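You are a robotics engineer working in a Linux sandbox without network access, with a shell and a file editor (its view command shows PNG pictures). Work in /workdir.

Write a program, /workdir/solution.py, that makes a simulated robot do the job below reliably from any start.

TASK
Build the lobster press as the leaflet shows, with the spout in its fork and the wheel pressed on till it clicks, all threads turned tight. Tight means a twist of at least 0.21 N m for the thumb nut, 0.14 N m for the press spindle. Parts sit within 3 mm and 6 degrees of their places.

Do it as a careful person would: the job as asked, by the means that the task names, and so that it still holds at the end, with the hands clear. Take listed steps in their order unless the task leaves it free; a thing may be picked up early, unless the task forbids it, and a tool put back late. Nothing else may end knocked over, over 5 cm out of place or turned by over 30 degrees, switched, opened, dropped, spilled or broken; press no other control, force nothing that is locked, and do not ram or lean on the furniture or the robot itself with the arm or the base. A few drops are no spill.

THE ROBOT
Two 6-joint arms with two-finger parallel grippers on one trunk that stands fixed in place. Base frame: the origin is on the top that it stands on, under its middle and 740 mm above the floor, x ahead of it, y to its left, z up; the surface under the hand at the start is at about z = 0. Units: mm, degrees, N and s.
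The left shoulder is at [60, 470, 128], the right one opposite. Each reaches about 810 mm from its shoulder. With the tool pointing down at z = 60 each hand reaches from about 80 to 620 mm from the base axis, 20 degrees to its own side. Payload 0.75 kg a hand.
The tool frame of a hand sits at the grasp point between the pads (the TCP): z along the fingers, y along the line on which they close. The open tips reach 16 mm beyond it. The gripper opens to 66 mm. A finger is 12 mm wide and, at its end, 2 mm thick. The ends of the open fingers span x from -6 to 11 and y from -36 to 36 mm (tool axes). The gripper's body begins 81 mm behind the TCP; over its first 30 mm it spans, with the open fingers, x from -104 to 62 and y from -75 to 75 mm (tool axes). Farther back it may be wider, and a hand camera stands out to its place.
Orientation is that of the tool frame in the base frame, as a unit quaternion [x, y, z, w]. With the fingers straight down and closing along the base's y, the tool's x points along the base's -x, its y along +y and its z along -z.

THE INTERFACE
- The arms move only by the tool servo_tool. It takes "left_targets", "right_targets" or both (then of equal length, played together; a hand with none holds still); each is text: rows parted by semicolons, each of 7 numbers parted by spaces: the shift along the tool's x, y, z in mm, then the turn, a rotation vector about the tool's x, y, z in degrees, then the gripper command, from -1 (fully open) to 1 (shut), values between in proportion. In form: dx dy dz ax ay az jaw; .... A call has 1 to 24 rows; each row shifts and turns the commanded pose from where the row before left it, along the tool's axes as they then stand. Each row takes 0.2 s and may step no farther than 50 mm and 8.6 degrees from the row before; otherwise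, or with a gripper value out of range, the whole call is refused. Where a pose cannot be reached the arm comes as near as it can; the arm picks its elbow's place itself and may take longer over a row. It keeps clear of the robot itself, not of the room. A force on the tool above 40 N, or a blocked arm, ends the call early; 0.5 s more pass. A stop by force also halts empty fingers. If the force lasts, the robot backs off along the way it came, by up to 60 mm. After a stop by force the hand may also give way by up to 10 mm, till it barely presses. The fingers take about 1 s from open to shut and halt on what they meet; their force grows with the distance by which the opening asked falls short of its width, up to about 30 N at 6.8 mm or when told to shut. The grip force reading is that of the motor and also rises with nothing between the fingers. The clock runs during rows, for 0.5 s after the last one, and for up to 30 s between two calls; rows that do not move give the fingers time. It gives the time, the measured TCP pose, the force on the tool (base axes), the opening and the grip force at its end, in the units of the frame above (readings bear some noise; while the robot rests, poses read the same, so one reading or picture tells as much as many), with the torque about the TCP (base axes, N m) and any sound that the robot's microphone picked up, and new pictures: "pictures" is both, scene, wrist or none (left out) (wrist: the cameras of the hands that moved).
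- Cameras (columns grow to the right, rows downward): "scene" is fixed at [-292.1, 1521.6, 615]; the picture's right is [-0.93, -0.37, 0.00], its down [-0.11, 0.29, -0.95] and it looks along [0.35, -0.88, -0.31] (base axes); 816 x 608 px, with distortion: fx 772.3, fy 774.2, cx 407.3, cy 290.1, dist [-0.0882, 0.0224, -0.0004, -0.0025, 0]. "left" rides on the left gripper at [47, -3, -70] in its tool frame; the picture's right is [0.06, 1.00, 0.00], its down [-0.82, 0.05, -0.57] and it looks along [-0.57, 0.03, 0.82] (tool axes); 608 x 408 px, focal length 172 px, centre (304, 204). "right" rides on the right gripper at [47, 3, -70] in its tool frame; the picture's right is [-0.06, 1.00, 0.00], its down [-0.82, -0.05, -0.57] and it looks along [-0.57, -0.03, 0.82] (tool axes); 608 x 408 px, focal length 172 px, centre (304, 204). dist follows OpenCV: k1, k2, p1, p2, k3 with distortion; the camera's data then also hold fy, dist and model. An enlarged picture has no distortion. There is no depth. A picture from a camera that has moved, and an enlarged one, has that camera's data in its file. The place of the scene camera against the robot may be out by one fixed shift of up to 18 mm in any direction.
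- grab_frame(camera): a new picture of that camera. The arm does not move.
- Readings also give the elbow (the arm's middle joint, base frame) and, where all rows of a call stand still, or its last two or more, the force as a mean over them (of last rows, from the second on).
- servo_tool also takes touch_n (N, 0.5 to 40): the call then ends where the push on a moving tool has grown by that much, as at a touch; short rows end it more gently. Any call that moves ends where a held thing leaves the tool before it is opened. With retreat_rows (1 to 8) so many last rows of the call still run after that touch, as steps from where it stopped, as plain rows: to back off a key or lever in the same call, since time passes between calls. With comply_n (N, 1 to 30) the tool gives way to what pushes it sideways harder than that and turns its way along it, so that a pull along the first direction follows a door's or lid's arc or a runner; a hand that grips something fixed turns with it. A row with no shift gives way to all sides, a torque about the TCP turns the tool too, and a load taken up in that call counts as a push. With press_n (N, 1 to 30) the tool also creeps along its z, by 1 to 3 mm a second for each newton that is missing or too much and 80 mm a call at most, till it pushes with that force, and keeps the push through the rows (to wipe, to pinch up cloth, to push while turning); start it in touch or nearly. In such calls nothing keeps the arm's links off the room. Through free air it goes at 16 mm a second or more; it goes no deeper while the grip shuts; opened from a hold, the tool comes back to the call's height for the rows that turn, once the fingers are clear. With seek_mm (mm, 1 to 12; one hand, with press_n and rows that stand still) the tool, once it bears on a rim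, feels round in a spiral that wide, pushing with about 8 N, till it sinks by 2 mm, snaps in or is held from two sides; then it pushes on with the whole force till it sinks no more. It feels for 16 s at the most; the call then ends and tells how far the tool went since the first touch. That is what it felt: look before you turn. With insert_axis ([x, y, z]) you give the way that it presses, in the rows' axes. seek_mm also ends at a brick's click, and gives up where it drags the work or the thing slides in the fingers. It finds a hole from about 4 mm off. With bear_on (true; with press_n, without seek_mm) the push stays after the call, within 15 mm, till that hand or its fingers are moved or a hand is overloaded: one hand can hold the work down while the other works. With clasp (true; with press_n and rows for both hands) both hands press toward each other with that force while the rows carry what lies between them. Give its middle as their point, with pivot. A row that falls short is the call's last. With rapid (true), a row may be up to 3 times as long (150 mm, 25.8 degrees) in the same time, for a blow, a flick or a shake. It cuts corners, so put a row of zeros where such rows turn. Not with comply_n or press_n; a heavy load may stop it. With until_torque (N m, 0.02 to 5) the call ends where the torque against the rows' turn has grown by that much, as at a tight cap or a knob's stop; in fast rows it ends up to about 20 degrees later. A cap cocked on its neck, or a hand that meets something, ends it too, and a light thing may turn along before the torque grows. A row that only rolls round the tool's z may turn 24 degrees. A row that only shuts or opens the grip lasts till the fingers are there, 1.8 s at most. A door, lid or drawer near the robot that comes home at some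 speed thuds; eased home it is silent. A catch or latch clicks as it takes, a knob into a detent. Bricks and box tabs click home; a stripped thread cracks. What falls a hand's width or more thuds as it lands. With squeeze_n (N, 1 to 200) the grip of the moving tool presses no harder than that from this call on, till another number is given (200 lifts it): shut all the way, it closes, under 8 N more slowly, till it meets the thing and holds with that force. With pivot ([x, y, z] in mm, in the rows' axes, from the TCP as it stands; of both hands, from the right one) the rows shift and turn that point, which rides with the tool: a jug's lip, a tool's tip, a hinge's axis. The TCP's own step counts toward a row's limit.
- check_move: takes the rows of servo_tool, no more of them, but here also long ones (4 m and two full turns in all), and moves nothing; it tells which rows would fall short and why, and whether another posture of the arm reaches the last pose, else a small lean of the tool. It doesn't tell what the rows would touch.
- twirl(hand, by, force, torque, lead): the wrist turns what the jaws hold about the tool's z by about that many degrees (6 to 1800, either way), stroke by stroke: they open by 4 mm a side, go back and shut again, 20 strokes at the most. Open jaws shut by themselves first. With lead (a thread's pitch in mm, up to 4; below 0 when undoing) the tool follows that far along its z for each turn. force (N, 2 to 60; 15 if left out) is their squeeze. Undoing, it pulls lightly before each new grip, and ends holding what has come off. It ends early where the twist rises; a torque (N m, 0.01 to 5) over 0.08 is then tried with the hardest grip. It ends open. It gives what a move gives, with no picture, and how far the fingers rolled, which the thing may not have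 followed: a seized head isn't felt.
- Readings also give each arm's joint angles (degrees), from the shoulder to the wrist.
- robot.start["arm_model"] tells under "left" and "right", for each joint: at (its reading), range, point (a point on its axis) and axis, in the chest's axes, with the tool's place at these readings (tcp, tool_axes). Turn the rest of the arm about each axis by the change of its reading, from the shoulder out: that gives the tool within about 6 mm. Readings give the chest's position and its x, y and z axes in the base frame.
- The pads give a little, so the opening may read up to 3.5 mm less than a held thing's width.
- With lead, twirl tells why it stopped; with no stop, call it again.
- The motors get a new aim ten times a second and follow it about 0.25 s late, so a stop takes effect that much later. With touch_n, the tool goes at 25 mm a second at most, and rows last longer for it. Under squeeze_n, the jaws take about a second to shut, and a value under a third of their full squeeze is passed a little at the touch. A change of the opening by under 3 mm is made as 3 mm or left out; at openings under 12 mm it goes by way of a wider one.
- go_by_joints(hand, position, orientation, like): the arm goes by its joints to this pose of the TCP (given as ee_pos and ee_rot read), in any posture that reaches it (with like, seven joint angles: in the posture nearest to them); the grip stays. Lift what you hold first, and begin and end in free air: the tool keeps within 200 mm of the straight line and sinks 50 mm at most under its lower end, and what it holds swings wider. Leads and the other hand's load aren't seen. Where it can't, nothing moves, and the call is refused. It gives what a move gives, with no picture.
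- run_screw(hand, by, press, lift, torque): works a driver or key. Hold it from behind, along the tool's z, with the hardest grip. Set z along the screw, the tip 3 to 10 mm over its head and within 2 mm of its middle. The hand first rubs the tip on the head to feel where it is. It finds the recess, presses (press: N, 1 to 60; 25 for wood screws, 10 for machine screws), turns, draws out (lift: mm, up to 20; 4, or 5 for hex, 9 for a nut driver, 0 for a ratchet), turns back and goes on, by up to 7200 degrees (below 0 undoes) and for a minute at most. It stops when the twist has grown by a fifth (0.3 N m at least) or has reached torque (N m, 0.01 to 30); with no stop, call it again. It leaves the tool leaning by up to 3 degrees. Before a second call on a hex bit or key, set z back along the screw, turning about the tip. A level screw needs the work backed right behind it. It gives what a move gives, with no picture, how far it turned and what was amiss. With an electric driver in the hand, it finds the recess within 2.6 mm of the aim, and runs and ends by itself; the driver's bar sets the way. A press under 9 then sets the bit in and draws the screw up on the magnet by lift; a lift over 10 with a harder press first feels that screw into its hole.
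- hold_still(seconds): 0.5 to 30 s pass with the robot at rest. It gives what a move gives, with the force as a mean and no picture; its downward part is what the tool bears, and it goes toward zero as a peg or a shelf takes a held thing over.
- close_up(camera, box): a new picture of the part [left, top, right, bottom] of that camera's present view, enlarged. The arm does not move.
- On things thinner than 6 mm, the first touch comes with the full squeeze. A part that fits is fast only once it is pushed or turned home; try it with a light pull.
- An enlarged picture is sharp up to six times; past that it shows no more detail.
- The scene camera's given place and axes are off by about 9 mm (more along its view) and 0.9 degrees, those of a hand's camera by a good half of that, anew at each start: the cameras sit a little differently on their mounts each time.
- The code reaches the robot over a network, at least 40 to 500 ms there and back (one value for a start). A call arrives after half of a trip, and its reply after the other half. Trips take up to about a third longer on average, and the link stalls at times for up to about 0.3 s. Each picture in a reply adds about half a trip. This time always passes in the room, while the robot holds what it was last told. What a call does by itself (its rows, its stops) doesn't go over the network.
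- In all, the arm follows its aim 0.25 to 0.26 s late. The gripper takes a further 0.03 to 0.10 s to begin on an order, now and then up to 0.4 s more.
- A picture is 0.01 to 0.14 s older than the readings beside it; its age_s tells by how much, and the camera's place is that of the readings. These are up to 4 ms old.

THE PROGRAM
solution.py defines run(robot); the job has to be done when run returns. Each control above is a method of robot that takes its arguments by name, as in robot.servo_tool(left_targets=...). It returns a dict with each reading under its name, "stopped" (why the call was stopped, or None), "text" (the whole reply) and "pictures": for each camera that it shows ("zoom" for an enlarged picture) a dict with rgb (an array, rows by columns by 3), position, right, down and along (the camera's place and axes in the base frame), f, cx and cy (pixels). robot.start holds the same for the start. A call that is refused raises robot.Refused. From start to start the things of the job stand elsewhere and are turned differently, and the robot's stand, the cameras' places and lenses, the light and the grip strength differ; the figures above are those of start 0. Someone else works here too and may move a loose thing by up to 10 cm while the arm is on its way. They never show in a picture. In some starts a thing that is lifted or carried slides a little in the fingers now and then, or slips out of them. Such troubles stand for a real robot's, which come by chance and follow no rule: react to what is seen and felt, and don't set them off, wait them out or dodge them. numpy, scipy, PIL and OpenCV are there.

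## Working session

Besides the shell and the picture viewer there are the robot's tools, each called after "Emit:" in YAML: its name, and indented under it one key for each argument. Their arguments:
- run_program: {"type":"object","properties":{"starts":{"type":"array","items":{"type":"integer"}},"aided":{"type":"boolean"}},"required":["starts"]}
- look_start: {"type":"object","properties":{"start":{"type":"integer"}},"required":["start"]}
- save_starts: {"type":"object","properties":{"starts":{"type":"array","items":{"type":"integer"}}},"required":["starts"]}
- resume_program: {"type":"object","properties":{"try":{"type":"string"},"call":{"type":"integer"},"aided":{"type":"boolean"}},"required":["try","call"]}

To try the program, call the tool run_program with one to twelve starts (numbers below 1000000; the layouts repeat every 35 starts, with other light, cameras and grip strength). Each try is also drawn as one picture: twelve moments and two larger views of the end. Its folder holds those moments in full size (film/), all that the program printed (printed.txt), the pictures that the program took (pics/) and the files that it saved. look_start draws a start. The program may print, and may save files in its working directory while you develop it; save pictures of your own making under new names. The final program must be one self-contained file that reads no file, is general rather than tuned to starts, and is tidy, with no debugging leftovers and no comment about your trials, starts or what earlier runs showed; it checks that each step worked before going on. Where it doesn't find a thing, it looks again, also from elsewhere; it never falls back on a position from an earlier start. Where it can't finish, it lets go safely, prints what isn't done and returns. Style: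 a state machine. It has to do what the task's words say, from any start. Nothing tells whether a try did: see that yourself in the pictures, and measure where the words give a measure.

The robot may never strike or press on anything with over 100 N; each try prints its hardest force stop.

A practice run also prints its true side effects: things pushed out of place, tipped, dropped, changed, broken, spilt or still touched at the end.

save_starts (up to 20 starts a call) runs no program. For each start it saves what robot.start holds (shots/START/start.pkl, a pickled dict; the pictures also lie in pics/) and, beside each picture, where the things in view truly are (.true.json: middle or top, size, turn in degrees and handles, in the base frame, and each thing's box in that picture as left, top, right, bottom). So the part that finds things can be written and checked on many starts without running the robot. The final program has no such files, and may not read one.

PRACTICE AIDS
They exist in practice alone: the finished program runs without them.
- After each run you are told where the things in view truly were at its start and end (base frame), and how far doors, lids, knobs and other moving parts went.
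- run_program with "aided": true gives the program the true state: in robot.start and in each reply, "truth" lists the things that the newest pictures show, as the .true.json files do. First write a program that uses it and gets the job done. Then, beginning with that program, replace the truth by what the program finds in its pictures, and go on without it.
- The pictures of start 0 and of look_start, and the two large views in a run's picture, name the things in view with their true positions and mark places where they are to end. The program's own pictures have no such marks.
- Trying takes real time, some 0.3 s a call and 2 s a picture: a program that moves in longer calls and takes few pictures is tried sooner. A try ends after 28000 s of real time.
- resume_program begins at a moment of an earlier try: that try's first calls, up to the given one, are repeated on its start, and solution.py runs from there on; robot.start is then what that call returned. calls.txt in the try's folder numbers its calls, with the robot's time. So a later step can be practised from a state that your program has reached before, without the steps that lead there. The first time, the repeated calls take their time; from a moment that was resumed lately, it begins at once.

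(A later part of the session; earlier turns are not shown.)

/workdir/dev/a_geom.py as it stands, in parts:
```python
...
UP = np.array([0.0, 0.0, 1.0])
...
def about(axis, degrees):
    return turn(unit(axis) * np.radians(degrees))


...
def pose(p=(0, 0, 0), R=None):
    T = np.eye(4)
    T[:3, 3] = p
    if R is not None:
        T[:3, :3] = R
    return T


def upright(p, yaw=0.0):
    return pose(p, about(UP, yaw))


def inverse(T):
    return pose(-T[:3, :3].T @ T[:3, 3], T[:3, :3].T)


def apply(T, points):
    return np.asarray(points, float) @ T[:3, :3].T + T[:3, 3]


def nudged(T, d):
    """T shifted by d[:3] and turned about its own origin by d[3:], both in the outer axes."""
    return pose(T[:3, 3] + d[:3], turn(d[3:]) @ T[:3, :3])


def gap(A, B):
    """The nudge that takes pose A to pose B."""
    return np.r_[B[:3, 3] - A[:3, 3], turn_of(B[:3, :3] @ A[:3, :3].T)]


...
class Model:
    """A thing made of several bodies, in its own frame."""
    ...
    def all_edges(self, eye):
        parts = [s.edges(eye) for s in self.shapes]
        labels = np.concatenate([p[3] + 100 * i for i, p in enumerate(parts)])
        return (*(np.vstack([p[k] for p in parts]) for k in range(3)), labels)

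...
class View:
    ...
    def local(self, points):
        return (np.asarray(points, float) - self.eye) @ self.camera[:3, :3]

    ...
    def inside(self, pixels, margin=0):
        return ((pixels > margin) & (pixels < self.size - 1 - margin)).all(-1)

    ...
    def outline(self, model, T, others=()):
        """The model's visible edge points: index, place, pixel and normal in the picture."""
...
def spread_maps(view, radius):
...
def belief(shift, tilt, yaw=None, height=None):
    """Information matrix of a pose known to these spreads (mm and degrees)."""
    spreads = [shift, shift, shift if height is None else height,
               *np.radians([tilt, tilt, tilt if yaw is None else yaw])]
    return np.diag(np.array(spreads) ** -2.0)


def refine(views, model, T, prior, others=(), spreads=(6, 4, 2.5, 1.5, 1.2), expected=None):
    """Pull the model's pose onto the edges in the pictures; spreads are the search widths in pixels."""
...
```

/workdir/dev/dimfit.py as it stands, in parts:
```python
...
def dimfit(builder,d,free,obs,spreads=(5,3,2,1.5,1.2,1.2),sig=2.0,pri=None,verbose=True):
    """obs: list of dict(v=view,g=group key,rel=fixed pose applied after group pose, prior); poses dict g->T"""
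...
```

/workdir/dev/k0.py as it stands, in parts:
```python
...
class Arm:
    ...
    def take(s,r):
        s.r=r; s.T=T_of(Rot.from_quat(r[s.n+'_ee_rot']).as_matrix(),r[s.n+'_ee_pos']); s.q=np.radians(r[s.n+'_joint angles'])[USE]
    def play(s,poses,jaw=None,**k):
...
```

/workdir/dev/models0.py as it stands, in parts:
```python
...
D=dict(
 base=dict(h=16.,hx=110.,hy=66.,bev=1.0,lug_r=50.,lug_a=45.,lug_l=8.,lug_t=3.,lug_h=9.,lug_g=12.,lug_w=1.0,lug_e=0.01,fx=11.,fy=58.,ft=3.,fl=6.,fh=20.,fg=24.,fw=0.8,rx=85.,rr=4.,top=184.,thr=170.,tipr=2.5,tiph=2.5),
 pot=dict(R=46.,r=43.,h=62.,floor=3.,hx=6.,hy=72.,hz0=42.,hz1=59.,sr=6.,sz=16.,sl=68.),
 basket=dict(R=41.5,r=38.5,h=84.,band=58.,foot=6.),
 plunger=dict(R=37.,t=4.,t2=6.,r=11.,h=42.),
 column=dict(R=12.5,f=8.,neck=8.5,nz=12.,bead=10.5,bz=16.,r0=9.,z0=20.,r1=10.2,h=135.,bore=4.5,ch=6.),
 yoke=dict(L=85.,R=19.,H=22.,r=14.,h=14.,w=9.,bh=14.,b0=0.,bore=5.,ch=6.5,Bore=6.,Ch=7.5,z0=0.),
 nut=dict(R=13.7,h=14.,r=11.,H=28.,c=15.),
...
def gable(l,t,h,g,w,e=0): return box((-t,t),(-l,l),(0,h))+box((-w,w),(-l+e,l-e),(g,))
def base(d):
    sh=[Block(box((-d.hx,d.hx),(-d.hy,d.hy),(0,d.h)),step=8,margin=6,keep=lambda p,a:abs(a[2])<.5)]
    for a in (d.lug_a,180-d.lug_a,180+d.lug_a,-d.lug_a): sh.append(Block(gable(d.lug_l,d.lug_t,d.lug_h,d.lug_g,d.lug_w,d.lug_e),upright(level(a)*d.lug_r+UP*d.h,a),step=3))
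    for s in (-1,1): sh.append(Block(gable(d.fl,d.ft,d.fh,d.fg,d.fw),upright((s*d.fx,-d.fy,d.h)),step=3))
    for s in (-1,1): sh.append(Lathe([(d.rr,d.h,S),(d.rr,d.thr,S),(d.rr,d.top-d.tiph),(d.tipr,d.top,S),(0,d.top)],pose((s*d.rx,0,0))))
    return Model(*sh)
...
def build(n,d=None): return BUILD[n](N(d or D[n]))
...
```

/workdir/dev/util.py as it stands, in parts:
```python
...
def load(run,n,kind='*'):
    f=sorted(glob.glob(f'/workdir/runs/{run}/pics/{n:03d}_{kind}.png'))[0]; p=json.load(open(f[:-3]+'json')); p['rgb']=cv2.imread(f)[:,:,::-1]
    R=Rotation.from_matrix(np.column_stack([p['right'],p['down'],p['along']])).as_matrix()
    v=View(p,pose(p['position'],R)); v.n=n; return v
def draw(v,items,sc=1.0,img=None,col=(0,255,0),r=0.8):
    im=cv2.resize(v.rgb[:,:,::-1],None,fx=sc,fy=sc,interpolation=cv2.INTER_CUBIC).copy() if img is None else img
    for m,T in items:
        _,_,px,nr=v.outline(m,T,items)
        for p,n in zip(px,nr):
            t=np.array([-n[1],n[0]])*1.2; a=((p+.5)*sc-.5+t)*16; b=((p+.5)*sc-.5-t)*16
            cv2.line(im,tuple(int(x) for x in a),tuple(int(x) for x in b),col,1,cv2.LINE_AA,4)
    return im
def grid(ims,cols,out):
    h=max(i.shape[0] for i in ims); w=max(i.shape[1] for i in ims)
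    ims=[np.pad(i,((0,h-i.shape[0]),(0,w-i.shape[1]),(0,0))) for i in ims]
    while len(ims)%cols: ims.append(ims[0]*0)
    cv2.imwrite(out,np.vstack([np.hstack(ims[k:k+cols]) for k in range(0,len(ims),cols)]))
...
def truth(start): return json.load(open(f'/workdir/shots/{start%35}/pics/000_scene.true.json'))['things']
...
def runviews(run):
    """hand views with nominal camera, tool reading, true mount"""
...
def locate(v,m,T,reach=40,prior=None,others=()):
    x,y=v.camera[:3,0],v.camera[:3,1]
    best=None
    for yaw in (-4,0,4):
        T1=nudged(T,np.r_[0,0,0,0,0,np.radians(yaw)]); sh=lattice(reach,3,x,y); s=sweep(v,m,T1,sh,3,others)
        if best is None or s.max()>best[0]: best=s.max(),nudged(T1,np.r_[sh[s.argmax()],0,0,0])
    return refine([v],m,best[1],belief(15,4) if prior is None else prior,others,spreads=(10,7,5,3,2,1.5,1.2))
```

View /workdir/v/a.png

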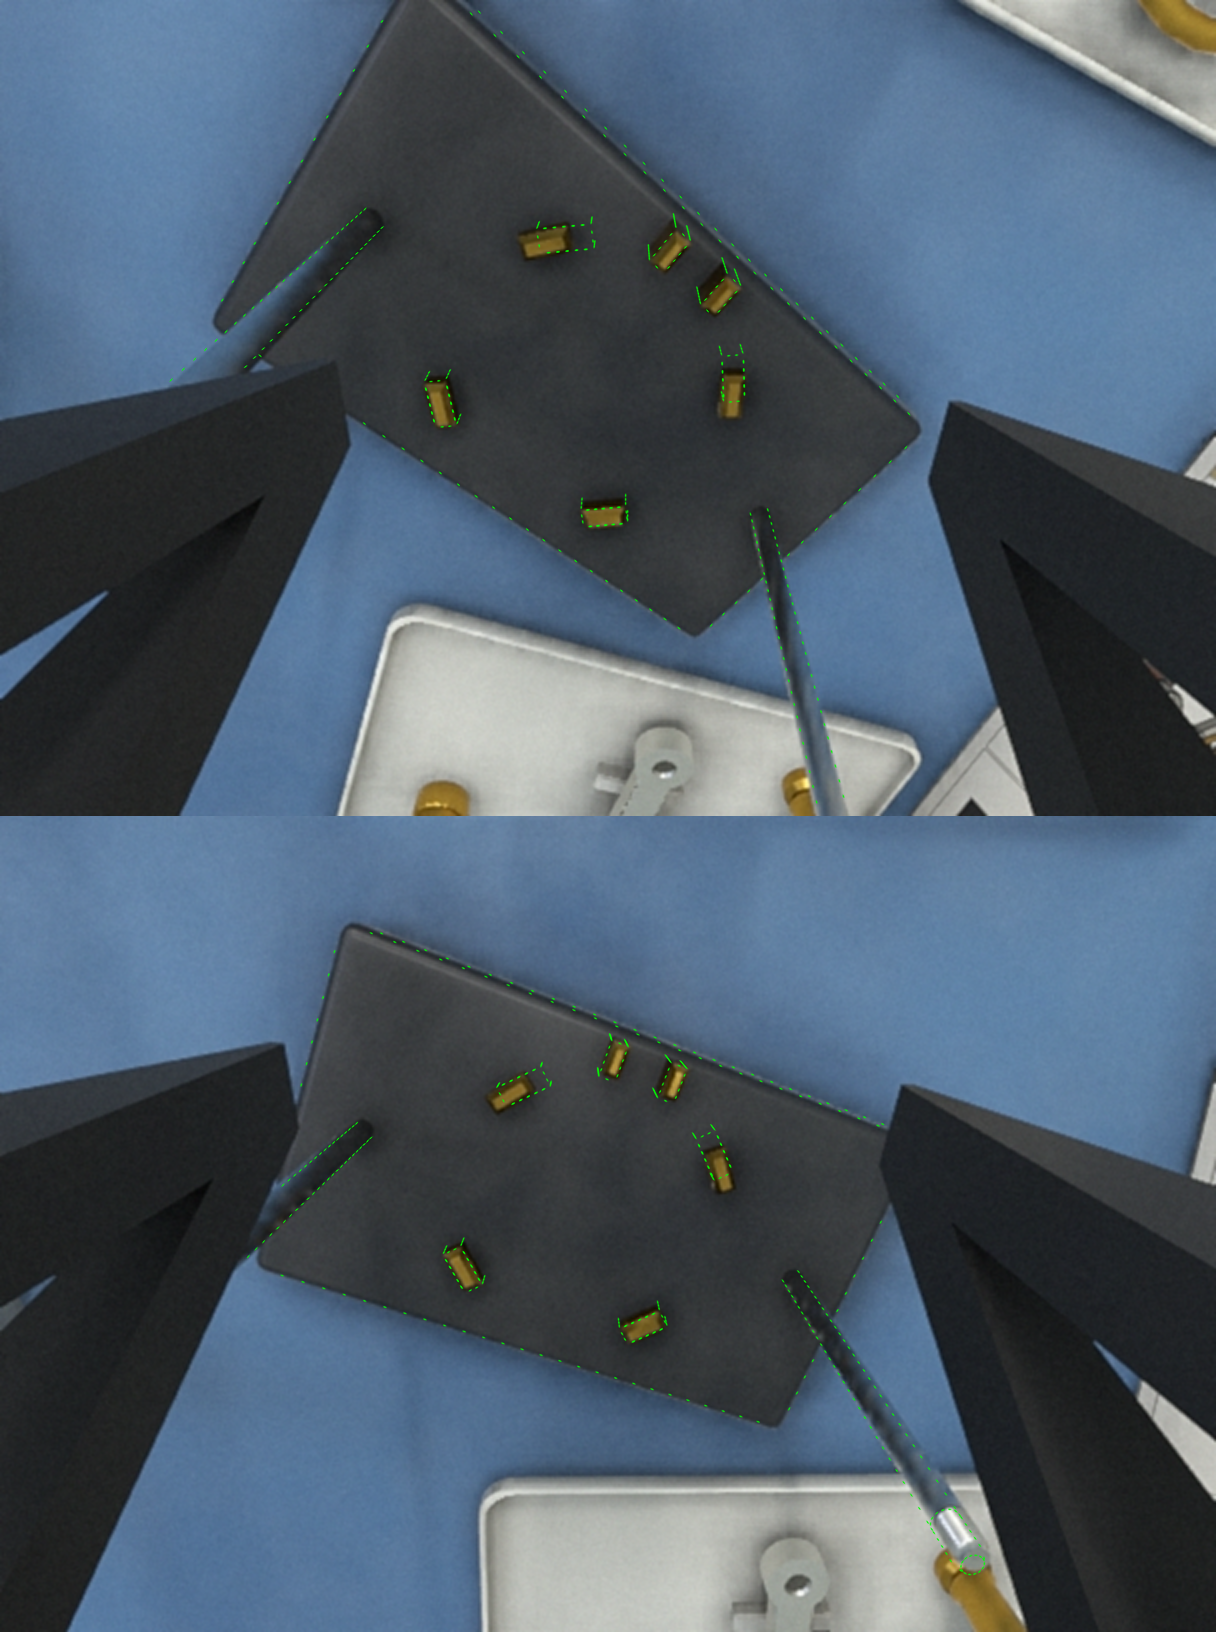

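View /workdir/v/b.png

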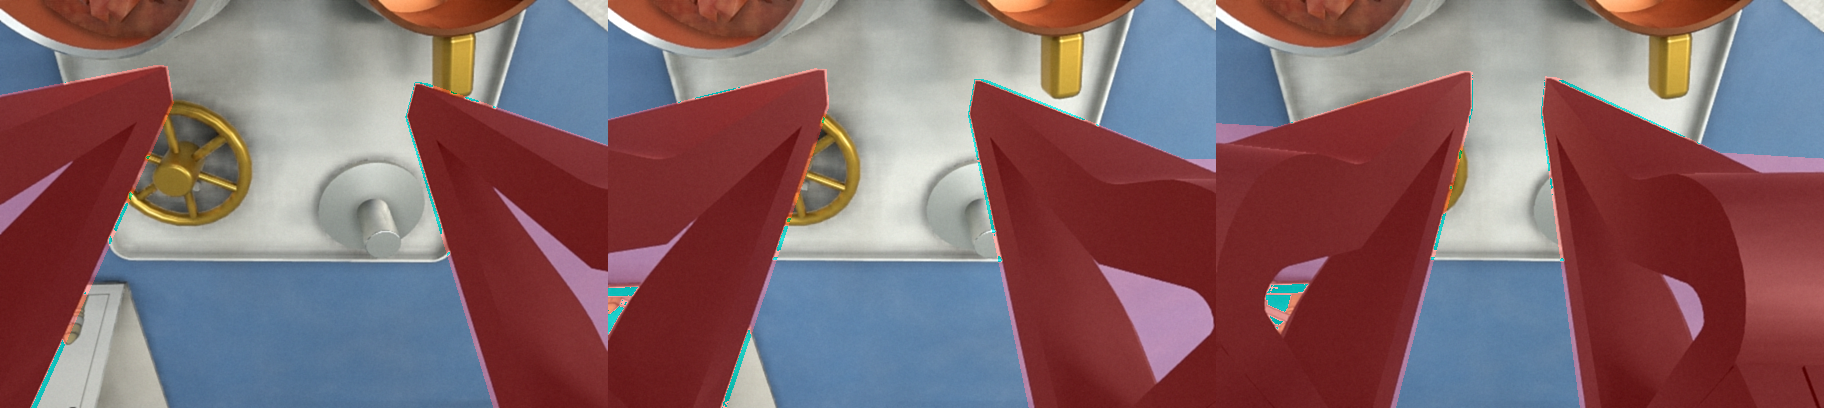

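```bash
cd /workdir; sed -i 's/for a in (d.lug_a,180-d.lug_a,180+d.lug_a,-d.lug_a)/for a in (d.lug_a,180-d.lug_a,180+d.lug_b,-d.lug_b)/; s/lug_r=50.,lug_a=45.,lug_l=8.,lug_t=3.,lug_h=9.,lug_g=12.,lug_w=1.0,lug_e=0.01,fx=11.,fy=58.,ft=3.,fl=6.,fh=20.,fg=24.,fw=0.8/lug_r=51.,lug_a=45.,lug_b=37.,lug_l=8.5,lug_t=4.,lug_h=8.,lug_g=12.,lug_w=1.8,lug_e=0.5,fx=10.6,fy=56.,ft=3.,fl=6.,fh=20.,fg=24.,fw=1.0/' dev/models0.py
cat > /tmp/f.py <<'E'
import sys; sys.path.insert(0,'/workdir/dev')
from dimfit import *; from models0 import *
B=upright((272,55,0),161)
V=[v for v in runviews('006_start0') if v.tag=='base' and v.f>300]+[load('003_start0',6),load('003_start0',8),load('006_start0',5),load('006_start0',4)]
V+=[v for v in runviews('007_start0') if v.tag=='cal' and len(v.outline(build('base'),B)[0])>400]
d=dict(D['base']); m=build('base',d); views=[];poses={}
for i,v in enumerate(V):
    f=locate(v,m,B,prior=belief(15,4) if v.f<2000 else belief(15,1)); print(v.n,round(f.share,2),end='; ')
    if f.share>.25: poses[i]=f.T; views.append(dict(v=v,g=i))
free='h lug_r lug_a lug_b lug_l lug_t lug_h lug_g lug_w lug_e fx fy ft fl fh fg fw rr thr hx hy tipr tiph'.split()
for it in range(2): d,poses=dimfit(lambda d,k:build('base',d),d,free,(views,poses),spreads=(3,2,1.5,1.2,1.2),pri=belief(15,2),sig=1)
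a=draw(views[0]['v'],[(build('base',d),poses[0])],3)[100:900,550:1350]
o=[o for o in views if o['v'].n==4][0]; b=draw(o['v'],[(build('base',d),poses[o['g']])],2)[400:1200,100:900]
grid([a,b],2,'v/a.png')
E
time python3 /tmp/f.py
```

```text
12 0.77; 15 0.72; 19 0.8; 22 0.77; 6 0.64; 8 0.45; 5 0.39; 4 0.44; 7 0.83; 10 0.79; 18 0.79; 29 0.75; 33 0.78; 68 0.83; 76 0.84; 90 0.82; h=17.36(0.22) lug_r=50.84(0.06) lug_a=45.21(0.10) lug_b=37.79(0.10) lug_l=8.07(0.06) lug_t=3.60(0.06) lug_h=9.14(0.16) lug_g=12.62(0.16) lug_w=2.06(0.06) lug_e=1.72(0.14) fx=10.50(0.05) fy=55.91(0.11) ft=3.01(0.07) fl=5.94(0.07) fh=19.39(0.21) fg=22.49(0.23) fw=1.32(0.10) rr=3.75(0.03) thr=170.12(0.23) hx=109.59(0.13) hy=65.33(0.09) tipr=2.96(0.08) tiph=2.35(0.75)
share 0.87/302 0.81/404 0.90/423 0.83/431 0.83/344 0.46/480 0.53/390 0.51/377 0.88/447 0.85/453 0.79/477 0.81/494 0.80/462 0.82/411 0.90/356 0.86/441
h=18.04(0.21) lug_r=50.78(0.06) lug_a=45.09(0.10) lug_b=37.88(0.10) lug_l=8.05(0.06) lug_t=3.65(0.06) lug_h=8.89(0.14) lug_g=12.31(0.14) lug_w=2.02(0.06) lug_e=1.75(0.13) fx=10.49(0.05) fy=55.91(0.11) ft=3.00(0.07) fl=5.92(0.07) fh=18.99(0.20) fg=22.04(0.21) fw=1.34(0.10) rr=3.79(0.03) thr=170.41(0.25) hx=109.36(0.13) hy=65.02(0.09) tipr=2.95(0.08) tiph=2.31(0.73)
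share 0.86/309 0.78/421 0.91/439 0.83/447 0.74/358 0.48/498 0.50/408 0.50/389 0.88/467 0.86/473 0.79/494 0.80/510 0.82/478 0.83/431 0.89/376 0.88/456
real	0m11.510s
user	0m12.637s
sys	0m0.386s
```

View /workdir/v/a.png

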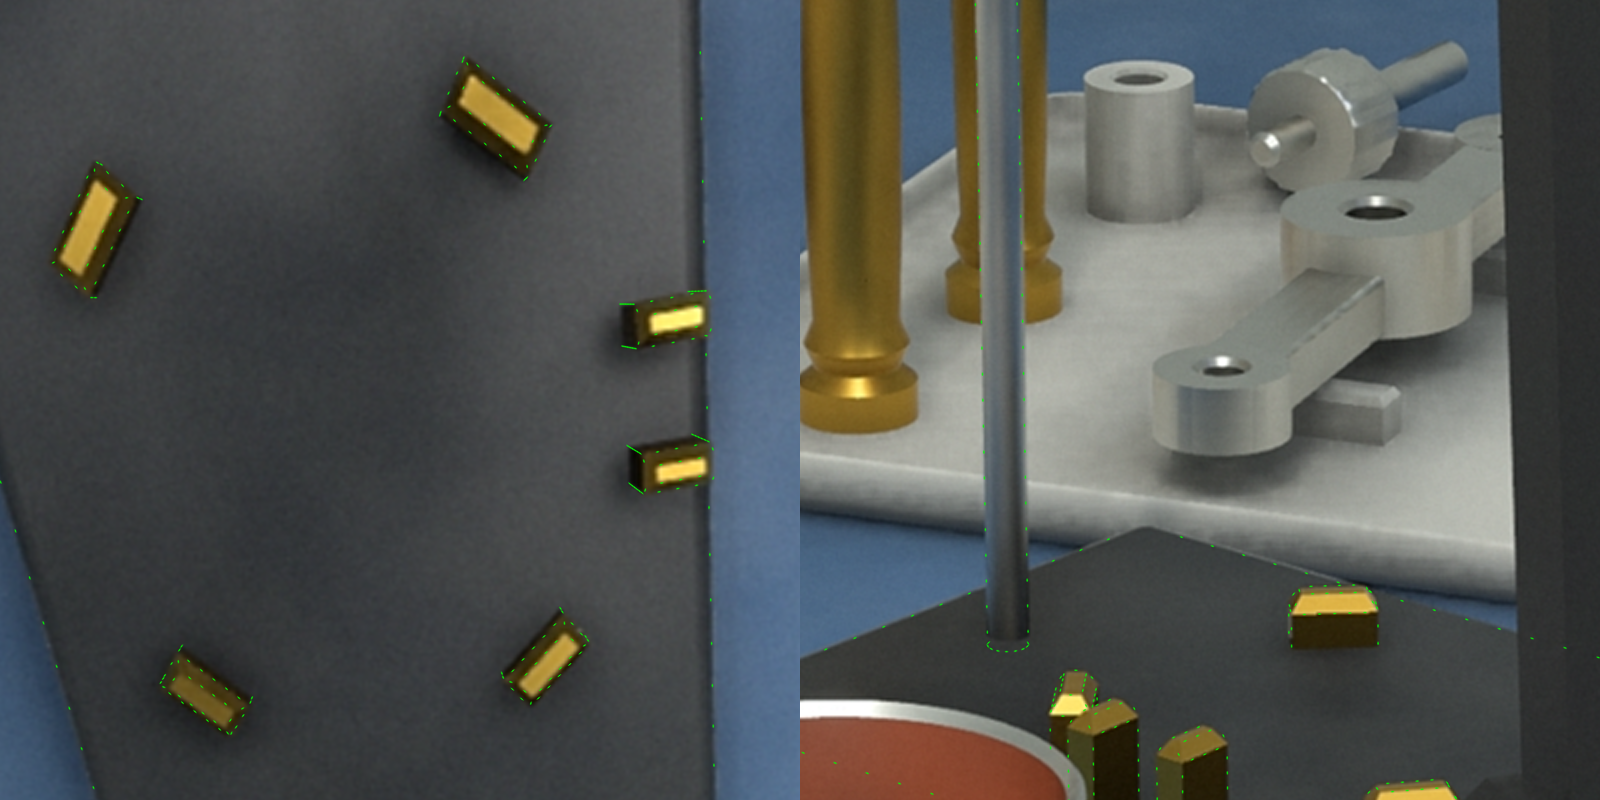

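```bash
cd /workdir; python3 - <<'E'
import re
s=open('dev/models0.py').read()
s=re.sub(r" base=dict\(.*\n"," base=dict(h=20.,hx=109.3,hy=65.2,bev=1.0,b0=1.0,lug_r=50.8,lug_a=45.,lug_b=38.,lug_l=8.,lug_t=3.65,lug_h=7.,lug_g=10.3,lug_w=2.0,lug_e=1.75,fx=10.5,fy=56.,ft=3.,fl=6.,fh=17.,fg=20.,fw=1.3,rx=85.,rr=3.9,top=184.,thr=170.,tipr=2.9,tiph=2.4),\n",s)
s=s.replace("(-d.hy,d.hy),(0,d.h)),step=8","(-d.hy,d.hy),(d.b0,d.h-d.bev)),step=8").replace("gable(d.fl,d.ft,d.fh,d.fg,d.fw)","gable(d.fl,d.ft,d.fh,d.fg,d.fw,1.7)")
s=s.replace("w=9.,bh=14.,b0=0.,bore=5.,ch=6.5,Bore=6.,Ch=7.5,z0=0.","w=9.,bh=17.5,b0=4.5,bore=4.5,ch=6.,Bore=6.,Ch=7.5,z0=4.")
open('dev/models0.py','w').write(s)
E
cat > /tmp/f.py <<'E'
import sys; sys.path.insert(0,'/workdir/dev')
from dimfit import *; from models0 import *
V={v.n:v for v in runviews('006_start0')}
for n in range(1,6): V[n]=load('006_start0',n)
V[107]=load('003_start0',7);V[108]=load('003_start0',8);V[104]=load('003_start0',4);V[105]=load('003_start0',5)
sp=pose((418,-318,19),about(UP,-100)@about([0,1,0],-90))@pose((0,0,-40))
J=dict(pot=(upright((273,391,4),-80),[35,41,34,40,1,107,105],'r hx hy hz0 hz1 sr sz'),
 basket=(upright((279,267,4)),[30,29,41,107,105,1],'r'),
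 plunger=(upright((440,385,4)),[47,46,41,2,107,53],'t t2 r'),
 wheel=(upright((402,261,4),-174),[53,52,30,1,2,107,105],'R t z hr hb sr sz'),
 column=(upright((453,-200,4)),[84,83,3,4,108,8,60],'f neck nz bead bz r0 z0 r1 bore ch'),
 yoke=(upright((368,-200,14),-90),[60,59,3,4,108,104,78],'R r h w bh b0 bore ch Bore Ch z0'),
 nut=(upright((277,-197,4)),[66,65,104,59,4],'R h r c'),
 spindle=(sp,[72,78,71,104,3,4,108],'r p tr c0 c1 R sr cb'))
ims=[]
for k,(T,ids,free) in J.items():
    if len(sys.argv)>1 and k not in sys.argv: continue
    d=dict(D[k]); m=build(k); views=[];poses={}
    for n in ids:
        v=V[n]; f=locate(v,m,T,reach=25,prior=belief(15,2) if v.f<2000 else belief(15,1)); poses[n]=f.T; views.append(dict(v=v,g=n))
    print(k)
    d,poses=dimfit(lambda d,a:build(k,d),d,free.split(),(views,poses),spreads=(8,6,5,4,3,2,1.5,1.2,1.2),pri=belief(15,1.5),sig=1.5)
    for o in (views[0],[o for o in views if o['v'].f>2000][0]):
        v=o['v']; T=poses[o['g']]; px=v.outline(build(k,d),T)[2]; c=(px.max(0)+px.min(0))/2; sc=400/(np.ptp(px,axis=0).max()+16)
        im=draw(v,[(build(k,d),T)],sc); im=np.pad(im,((300,300),(300,300),(0,0))); c=(c*sc+300).astype(int); ims.append(im[c[1]-200:c[1]+200,c[0]-200:c[0]+200])
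grid(ims,4,'v/a.png')
E
time python3 /tmp/f.py
```

```text
pot
r=43.20(0.07) hx=5.67(0.10) hy=75.06(0.22) hz0=42.80(0.30) hz1=59.78(0.29) sr=5.62(0.11) sz=15.85(0.32)
share 0.60/161 0.62/195 0.75/164 0.73/196 0.62/242 0.74/242 0.75/236
basket
r=41.49(0.07)
share 0.81/183 1.00/147 0.86/122 0.80/212 0.70/205 0.80/146
plunger
t=2.32(0.18) t2=7.69(0.23) r=10.85(0.07)
share 0.90/130 0.73/129 0.66/130 0.67/138 0.79/138 0.68/74
wheel
R=40.31(0.23) t=4.03(0.04) z=15.90(0.15) hr=11.71(0.11) hb=-0.03(0.14) sr=2.60(0.04) sz=15.87(0.14)
share 0.92/250 0.79/250 0.75/240 0.76/208 0.77/208 0.85/207 0.78/249
column
f=7.84(0.14) neck=8.46(0.28) nz=11.04(0.34) bead=10.84(0.20) bz=16.11(0.43) r0=8.69(0.09) z0=20.77(0.57) r1=9.83(0.06) bore=4.31(0.08) ch=5.03(0.14)
share 0.67/151 0.93/151 0.92/186 0.91/184 0.91/186 0.94/179 0.96/118
yoke
R=19.81(0.07) r=13.91(0.06) h=14.06(0.13) w=8.44(0.09) bh=13.36(0.14) b0=0.98(0.17) bore=4.48(0.09) ch=5.94(0.10) Bore=6.40(0.12) Ch=7.93(0.15) z0=0.12(0.15)
share 0.86/333 0.86/333 0.68/309 0.67/309 0.64/309 0.83/343 0.90/92
nut
R=13.90(0.21) h=14.24(0.40) r=11.73(0.19) c=14.00(0.86)
share 0.83/96 0.96/95 0.98/97 0.72/71 0.31/99
spindle
r=5.03(0.06) p=36.00(1.50) tr=6.37(0.16) c0=47.39(0.31) c1=66.28(0.43) R=15.08(0.11) sr=2.61(0.13) cb=1.07(0.14)
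share 0.76/152 0.80/147 0.76/152 0.70/156 0.65/119 0.62/119 0.77/117
real	0m13.648s
user	0m16.631s
sys	0m1.115s
```

View /workdir/v/a.png

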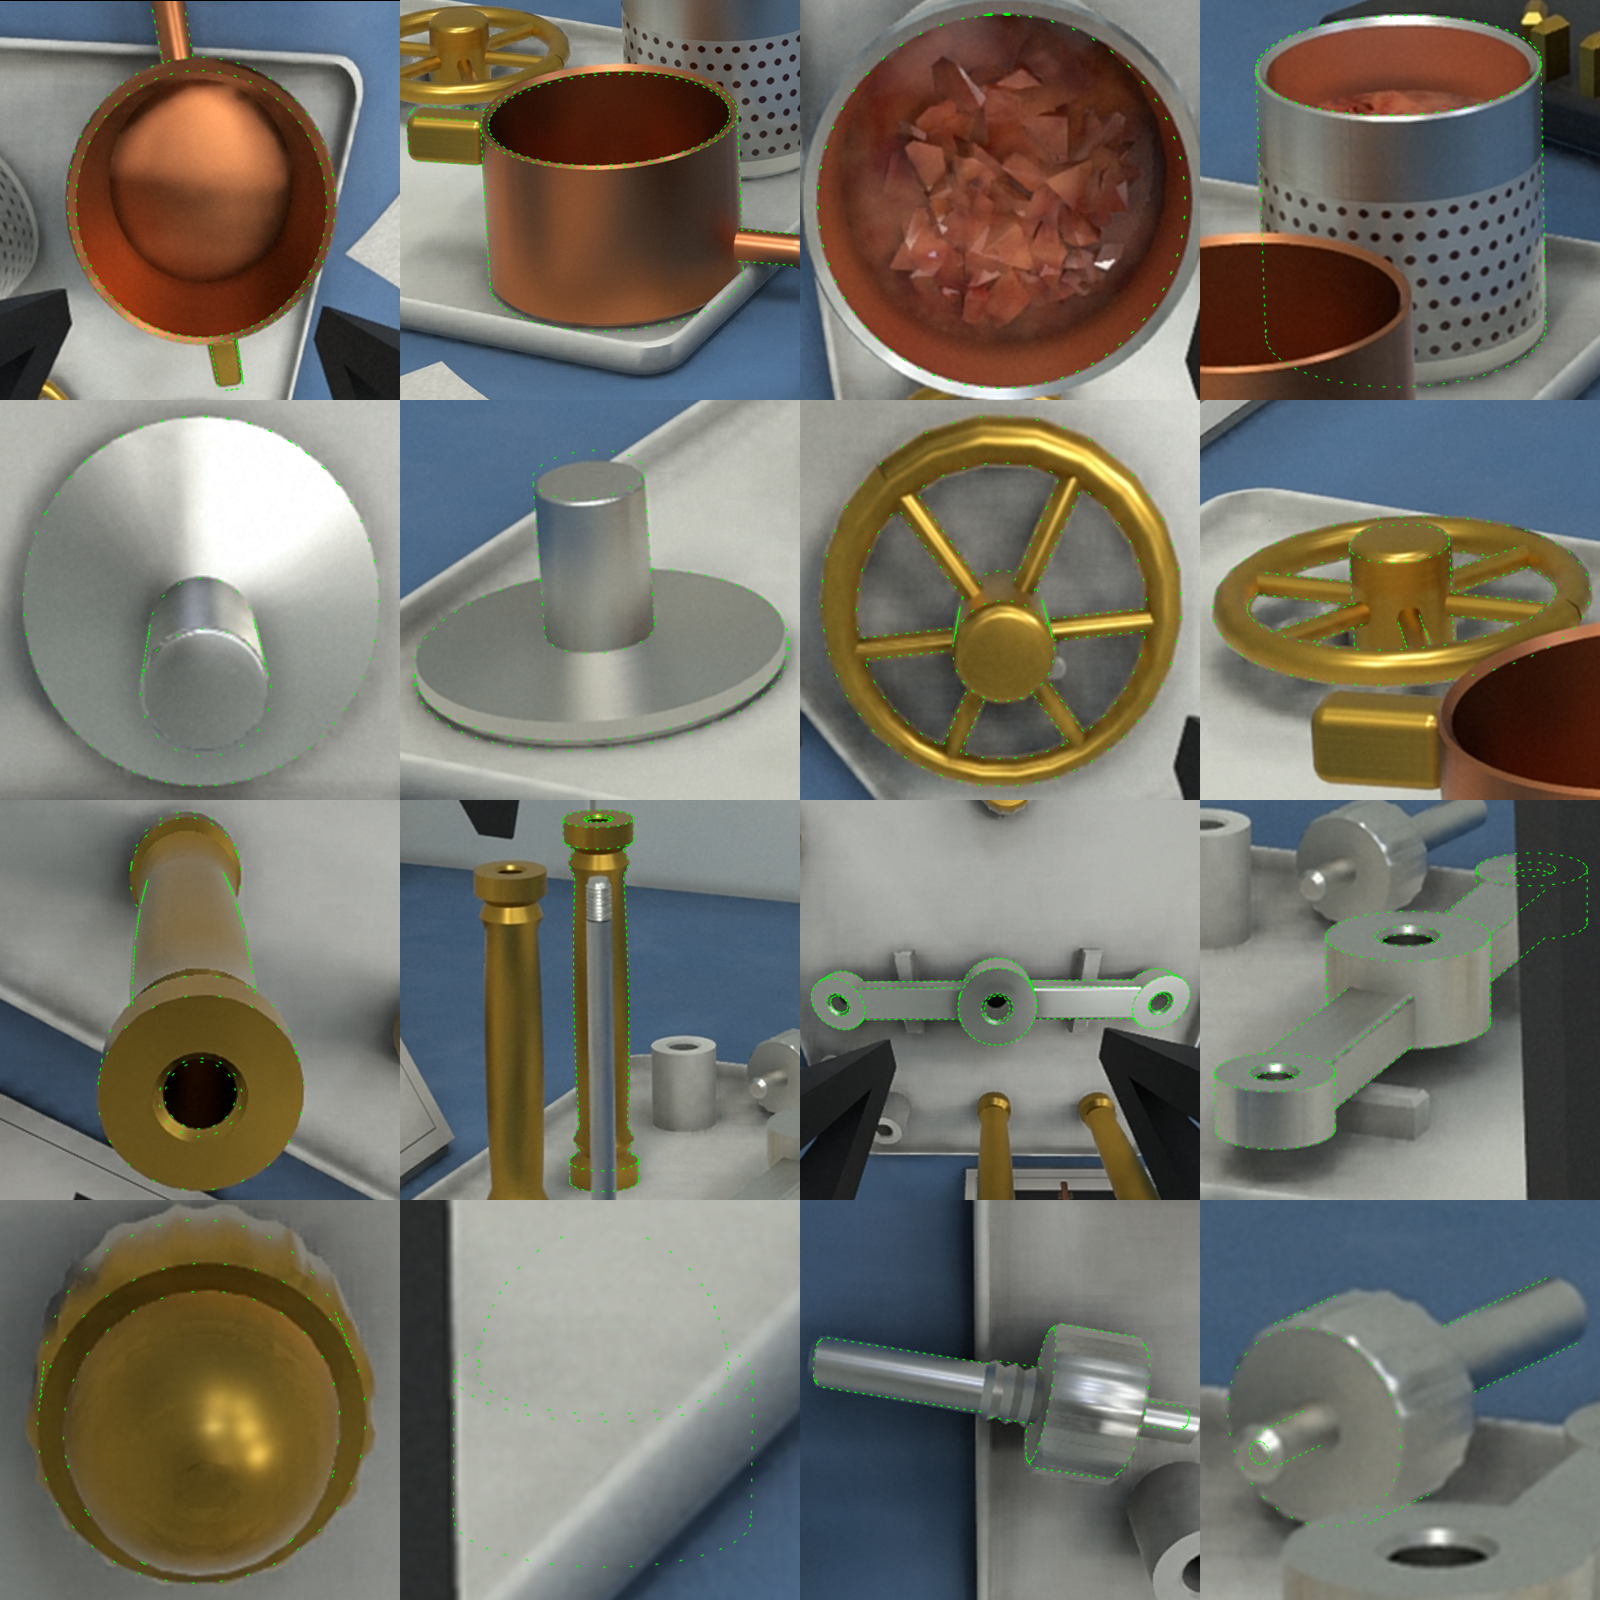

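```bash
cd /workdir; python3 - <<'E'
import re
s=open('dev/models0.py').read()
def setd(k,**kw):
    global s
    m=re.search(rf" {k}=dict\((.*)\),\n",s); d=eval('dict('+m.group(1)+')'); d.update(kw)
    s=s.replace(m.group(0),f" {k}=dict("+','.join(f'{a}={float(b)}' for a,b in d.items())+"),\n")
setd('yoke',R=19.8,r=14,h=14,w=8.5,bh=13.4,b0=.8,z0=0,bore=4.5,ch=6,Bore=6.4,Ch=8)
setd('pot',r=43.1,hx=5.7,hy=73,hz0=42.8,hz1=59.6,sr=5.7,sz=16)
setd('wheel',R=40,t=4,z=16,hr=11.8,hb=.8,sr=2.6,sz=16)
setd('column',f=8,neck=8.5,nz=11,bead=10.8,bz=16,r0=8.7,z0=21,r1=9.9,bore=4.4,ch=6)
setd('nut',R=13.8,h=14,r=11.6,c=14)
setd('spindle',tr=6.3,c0=47.5,c1=67,sr=3.7)
setd('plunger',t=4,t2=8,h=41.5)
open('dev/models0.py','w').write(s)
E
cat > /tmp/f.py <<'E'
import sys; sys.path.insert(0,'/workdir/dev')
from util import *; from models0 import *
out=[]
for st in (0,3,6,9,11,16):
    tr={t['name']:t for t in truth(st)}; P=lambda n,z=0:upright((*tr[n]['centre'][:2],z),tr[n]['yaw'])
    cols=[t for t in truth(st) if t['name']=='column']
    items=[('base',P('press base')),('tray',P('pot tray')),('tray',P('peg drainer')),('basket',P('shell basket',4))]+[('column',upright((*t['centre'][:2],4))) for t in cols]+[('pot',P('juice pot',4)@pose((0,5.5,0)))]
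    items=[(build(k),T) for k,T in items]
    # one rigid model of the scene
    class Sub:
        def __init__(s,m,T): s.m,s.T,s.B=m,T,inverse(T)
        def edges(s,eye):
            p,a,b,l=s.m.all_edges(apply(s.B,eye)); R=s.T[:3,:3]; return apply(s.T,p),a@R.T,b@R.T,l*0
        def hides(s,p,e): return s.m.hides(apply(s.B,p),apply(s.B,e)) if len(s.m.shapes)!=1 or isinstance(s.m.shapes[0],Lathe) else np.zeros(len(p),bool)
        def corners(s): return apply(s.T,s.m.corners)
    for v in runviews(f'007_start{st}'):
        if v.tag!='cal': continue
        O=pose(v.eye); sc=Model(*[Sub(m,inverse(O)@T) for m,T in items]); best=None
        # rotation search
        _,pts,px,nr=v.outline(sc,O); loc=v.local(pts); maps=spread_maps(v,2); bins=np.round(np.arctan2(nr[:,1],nr[:,0])*8/np.pi).astype(int)%8
        g=np.radians(np.arange(-8,8.1,.8)); W=np.array([(a,b,c) for a in g for b in g for c in g]); Rs=Rotation.from_rotvec(W).as_matrix()
        k=np.linspace(0,len(loc)-1,250).astype(int); c=np.einsum('wij,nj->wni',Rs,loc[k]); p=np.rint(v.centre+v.f*c[...,:2]/c[...,2:]).astype(int)
        s=(maps[bins[k],p[...,1].clip(0,407),p[...,0].clip(0,607)].astype(float)*v.inside(p)).mean(1)
        T=nudged(O,np.r_[0,0,0,v.camera[:3,:3]@W[s.argmax()]])
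        f=refine([v],sc,T,belief(15,4),spreads=(8,6,4,3,2,1.5,1.2,1.2)); del v.maps
        X=O@inverse(f.T); tool=X@v.tool; e=gap(v.tool,tool); e[3:]*=57.3
        sd=np.sqrt(np.diag(np.linalg.inv(f.information+belief(15,4))))
        if st in(0,3): print(st,v.h[0],v.n,f'{f.share:.2f}',np.round(v.r[v.h+'_joint angles'])[[0,1,3,4,5,6]],e,f'{sd[:3].max():.1f} {sd[3:].max()*57.3:.2f}')
        out.append(dict(st=st,h=v.h,q=v.r[v.h+'_joint angles'],tool=v.tool,cam=X@v.camera,mount=v.mount,info=f.information,share=f.share,F=v.r[v.h+'_contact_force']))
pickle.dump(out,open('dev/caldata.pkl','wb'))
E
time python3 /tmp/f.py
```

```text
0 l 7 0.80 [48.  1. 85.  0. 95.  8.] [ 0.33 -4.55  1.37  0.87 -2.53 -2.16] 0.4 0.08
0 l 10 0.78 [ 48.   1.  85.   0.  94. -62.] [-1.07 -9.4   3.25  2.29 -2.93 -2.22] 0.7 0.15
0 l 15 0.76 [48.  1. 85.  0. 94. 78.] [ 0.05 -4.51  1.64  0.9  -2.55 -2.15] 0.5 0.09
0 l 18 0.78 [55. 19. 62.  0. 99.  5.] [-1.89 -5.85 -0.12  0.47 -2.71 -1.94] 0.6 0.10
0 l 22 0.75 [55. 19. 65.  1. 83. -4.] [-1.92 -5.72  0.48  0.64 -2.95 -1.81] 0.6 0.12
0 l 25 0.70 [56. -3. 97. -5. 48.  8.] [-6.17 -8.97  4.39  1.41 -3.73 -2.01] 1.0 0.17
0 l 29 0.78 [ 57.   5.  82.   9.  90. -73.] [-1.7  -5.76  0.32  0.42 -3.07 -1.95] 0.5 0.09
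0 l 33 0.69 [65.  4. 85. -7. 85. 45.] [-1.31 -6.61  3.02  0.28 -2.59 -2.28] 0.3 0.07
0 l 37 0.72 [  37.    1.   86.    0.   92. -132.] [ 0.46 -2.29  2.63  1.37 -2.62 -2.38] 0.5 0.09
0 l 40 0.65 [ 24.   1. 105.   0.  75. -37.] [ 4.7  -1.3   1.18  1.44 -0.86 -3.21] 0.5 0.12
0 l 44 0.70 [ 35. -20. 125.   0.  74.  45.] [ 4.95 -2.44  3.58  1.76 -1.45 -3.41] 0.4 0.14
0 l 48 0.74 [ 34. -23. 133.  -3.  40.   6.] [ 0.35 -6.01  4.4   2.51 -2.04 -3.03] 0.4 0.13
0 r 64 0.85 [48. -0. 86.  0. 94.  8.] [ 0.71 -3.4  -2.06 -1.33 -0.3   2.78] 1.0 0.17
0 r 68 0.82 [ 48.  -0.  86.   0.  94. -62.] [ 1.38 -2.65 -1.67 -1.26 -0.04  2.65] 0.8 0.12
0 r 72 0.88 [48.  0. 86.  0. 94. 78.] [ 2.16 -3.23 -1.37 -1.36  0.46  2.63] 1.0 0.19
0 r 76 0.86 [ 58.  20.  60.   0. 100.   9.] [ 2.59 -3.82 -1.06 -1.41  0.07  2.6 ] 0.6 0.12
0 r 79 0.80 [62. 27. 50. -1. 79.  2.] [ 1.42 -2.51 -1.74 -2.04 -0.92  2.04] 0.4 0.07
0 r 83 0.76 [65. 20. 66. -5. 46.  6.] [  1.59 -10.08   4.13  -2.43  -0.38  -0.06] 1.4 0.19
0 r 86 0.76 [61. 24. 67. -2. 28.  2.] [ 6.25 -8.07 -8.94 -1.04 -1.12  0.97] 1.6 0.22
0 r 90 0.84 [66.  7. 80. -8. 86. 46.] [ 3.85 -5.64 -0.87 -1.62  0.04  2.58] 0.4 0.07
0 r 94 0.74 [  37.    2.   87.    0.   92. -133.] [ 0.87 -1.92 -0.53 -1.02  0.34  2.59] 0.4 0.09
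0 r 98 0.85 [ 35.  -8. 119.   0.  70.  -5.] [ 1.66 -2.15  0.57 -1.34  0.68  2.69] 0.8 0.18
0 r 101 0.83 [ 57.   4. 104.  -0.  72.  58.] [ 1.73 -3.06 -0.95 -1.63 -0.02  2.64] 0.5 0.13
0 r 105 0.80 [ 40. -17. 137. -10.  21.  14.] [-1.99 -2.54 -3.45 -2.48 -1.22  1.66] 0.7 0.17
3 l 7 0.70 [48.  1. 85.  0. 94.  8.] [ 5.21 -2.64  4.12 -0.08  0.03 -0.68] 0.7 0.15
3 l 10 0.77 [ 48.   1.  85.   0.  94. -62.] [ 0.86 -2.3   0.65  0.24 -1.41 -0.97] 0.6 0.12
3 l 14 0.72 [48.  1. 85.  0. 94. 78.] [ 1.49 -1.5   0.35 -0.58 -1.22 -0.97] 0.6 0.11
3 l 17 0.77 [55. 19. 62.  0. 99.  5.] [ 0.74 -3.15  1.06 -0.42 -0.98 -0.75] 0.4 0.09
3 l 21 0.76 [55. 18. 66.  1. 82. -5.] [-1.25 -2.47  2.04 -0.22 -1.5  -0.57] 0.6 0.13
3 l 24 0.75 [56. -3. 97. -5. 47.  8.] [-2.   -1.83  5.17  0.14 -1.32 -0.89] 0.8 0.12
3 l 28 0.80 [ 56.   5.  82.   9.  90. -73.] [-0.11 -2.19  1.58 -0.27 -1.48 -0.53] 0.7 0.13
3 l 32 0.74 [65.  3. 85. -7. 85. 45.] [ 2.91 -2.53  2.74 -0.57 -0.17 -1.5 ] 0.7 0.15
3 l 36 0.69 [  37.    1.   87.    0.   92. -132.] [ 1.62 -0.93  1.56  0.38 -1.12 -0.71] 0.5 0.11
3 l 39 0.70 [ 23.   1. 105.   0.  75. -37.] [ 5.38 -0.61  1.57  0.36  0.46 -1.45] 0.4 0.11
3 l 43 0.72 [ 34. -19. 125.   0.  74.  44.] [ 2.85 -1.44  0.65  0.3  -0.56 -1.37] 0.4 0.12
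3 l 46 0.62 [ 33. -23. 133.  -2.  40.   4.] [-1.65 -3.5   3.15  1.02 -1.83 -1.57] 0.3 0.15
3 r 62 0.78 [48. -0. 86.  0. 94.  8.] [ 4.62  1.14 -2.42 -2.73 -1.32 -0.27] 1.6 0.28
3 r 66 0.74 [ 48.   0.  86.   0.  94. -62.] [ 3.29 -0.82 -2.47 -2.7  -1.41  0.01] 0.7 0.13
3 r 70 0.78 [48.  0. 85.  0. 94. 78.] [ 3.86 -1.84 -2.55 -2.09 -1.69 -0.02] 0.9 0.17
3 r 73 0.74 [ 58.  21.  58.   0. 101.   9.] [ 3.17 -0.29 -2.53 -2.12 -1.56 -0.31] 0.6 0.12
3 r 77 0.67 [62. 27. 52. -1. 77.  2.] [ 2.32  0.85 -4.25 -1.87 -1.2  -0.56] 0.6 0.11
3 r 80 0.65 [65. 20. 66. -6. 46.  7.] [-10.56 -13.55   7.4   -1.55  -1.62  -1.51] 1.2 0.20
3 r 84 0.66 [61. 24. 67. -2. 28.  2.] [-5.87 -9.42  4.   -1.71 -0.55 -0.9 ] 1.6 0.26
3 r 87 0.77 [66.  7. 82. -8. 85. 46.] [ 2.34 -1.5  -2.89 -1.43 -2.47  0.11] 0.9 0.19
3 r 91 0.69 [  37.    2.   86.    0.   92. -133.] [ 0.9   0.2   1.28 -3.2  -0.93 -0.84] 0.5 0.10
3 r 95 0.82 [ 35.  -8. 119.   0.  70.  -5.] [ 2.77 -1.06  0.11 -2.78 -0.85  0.6 ] 1.2 0.25
3 r 98 0.75 [ 57.   4. 104.   0.  72.  57.] [ 3.41 -2.38 -2.63 -1.8  -2.22  0.87] 0.6 0.16
3 r 102 0.78 [ 40. -17. 137.  -9.  20.  12.] [-5.42  1.63 -0.49 -2.33 -1.01  0.86] 1.2 0.26
real	1m53.086s
user	1m45.518s
sys	0m7.638s
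```

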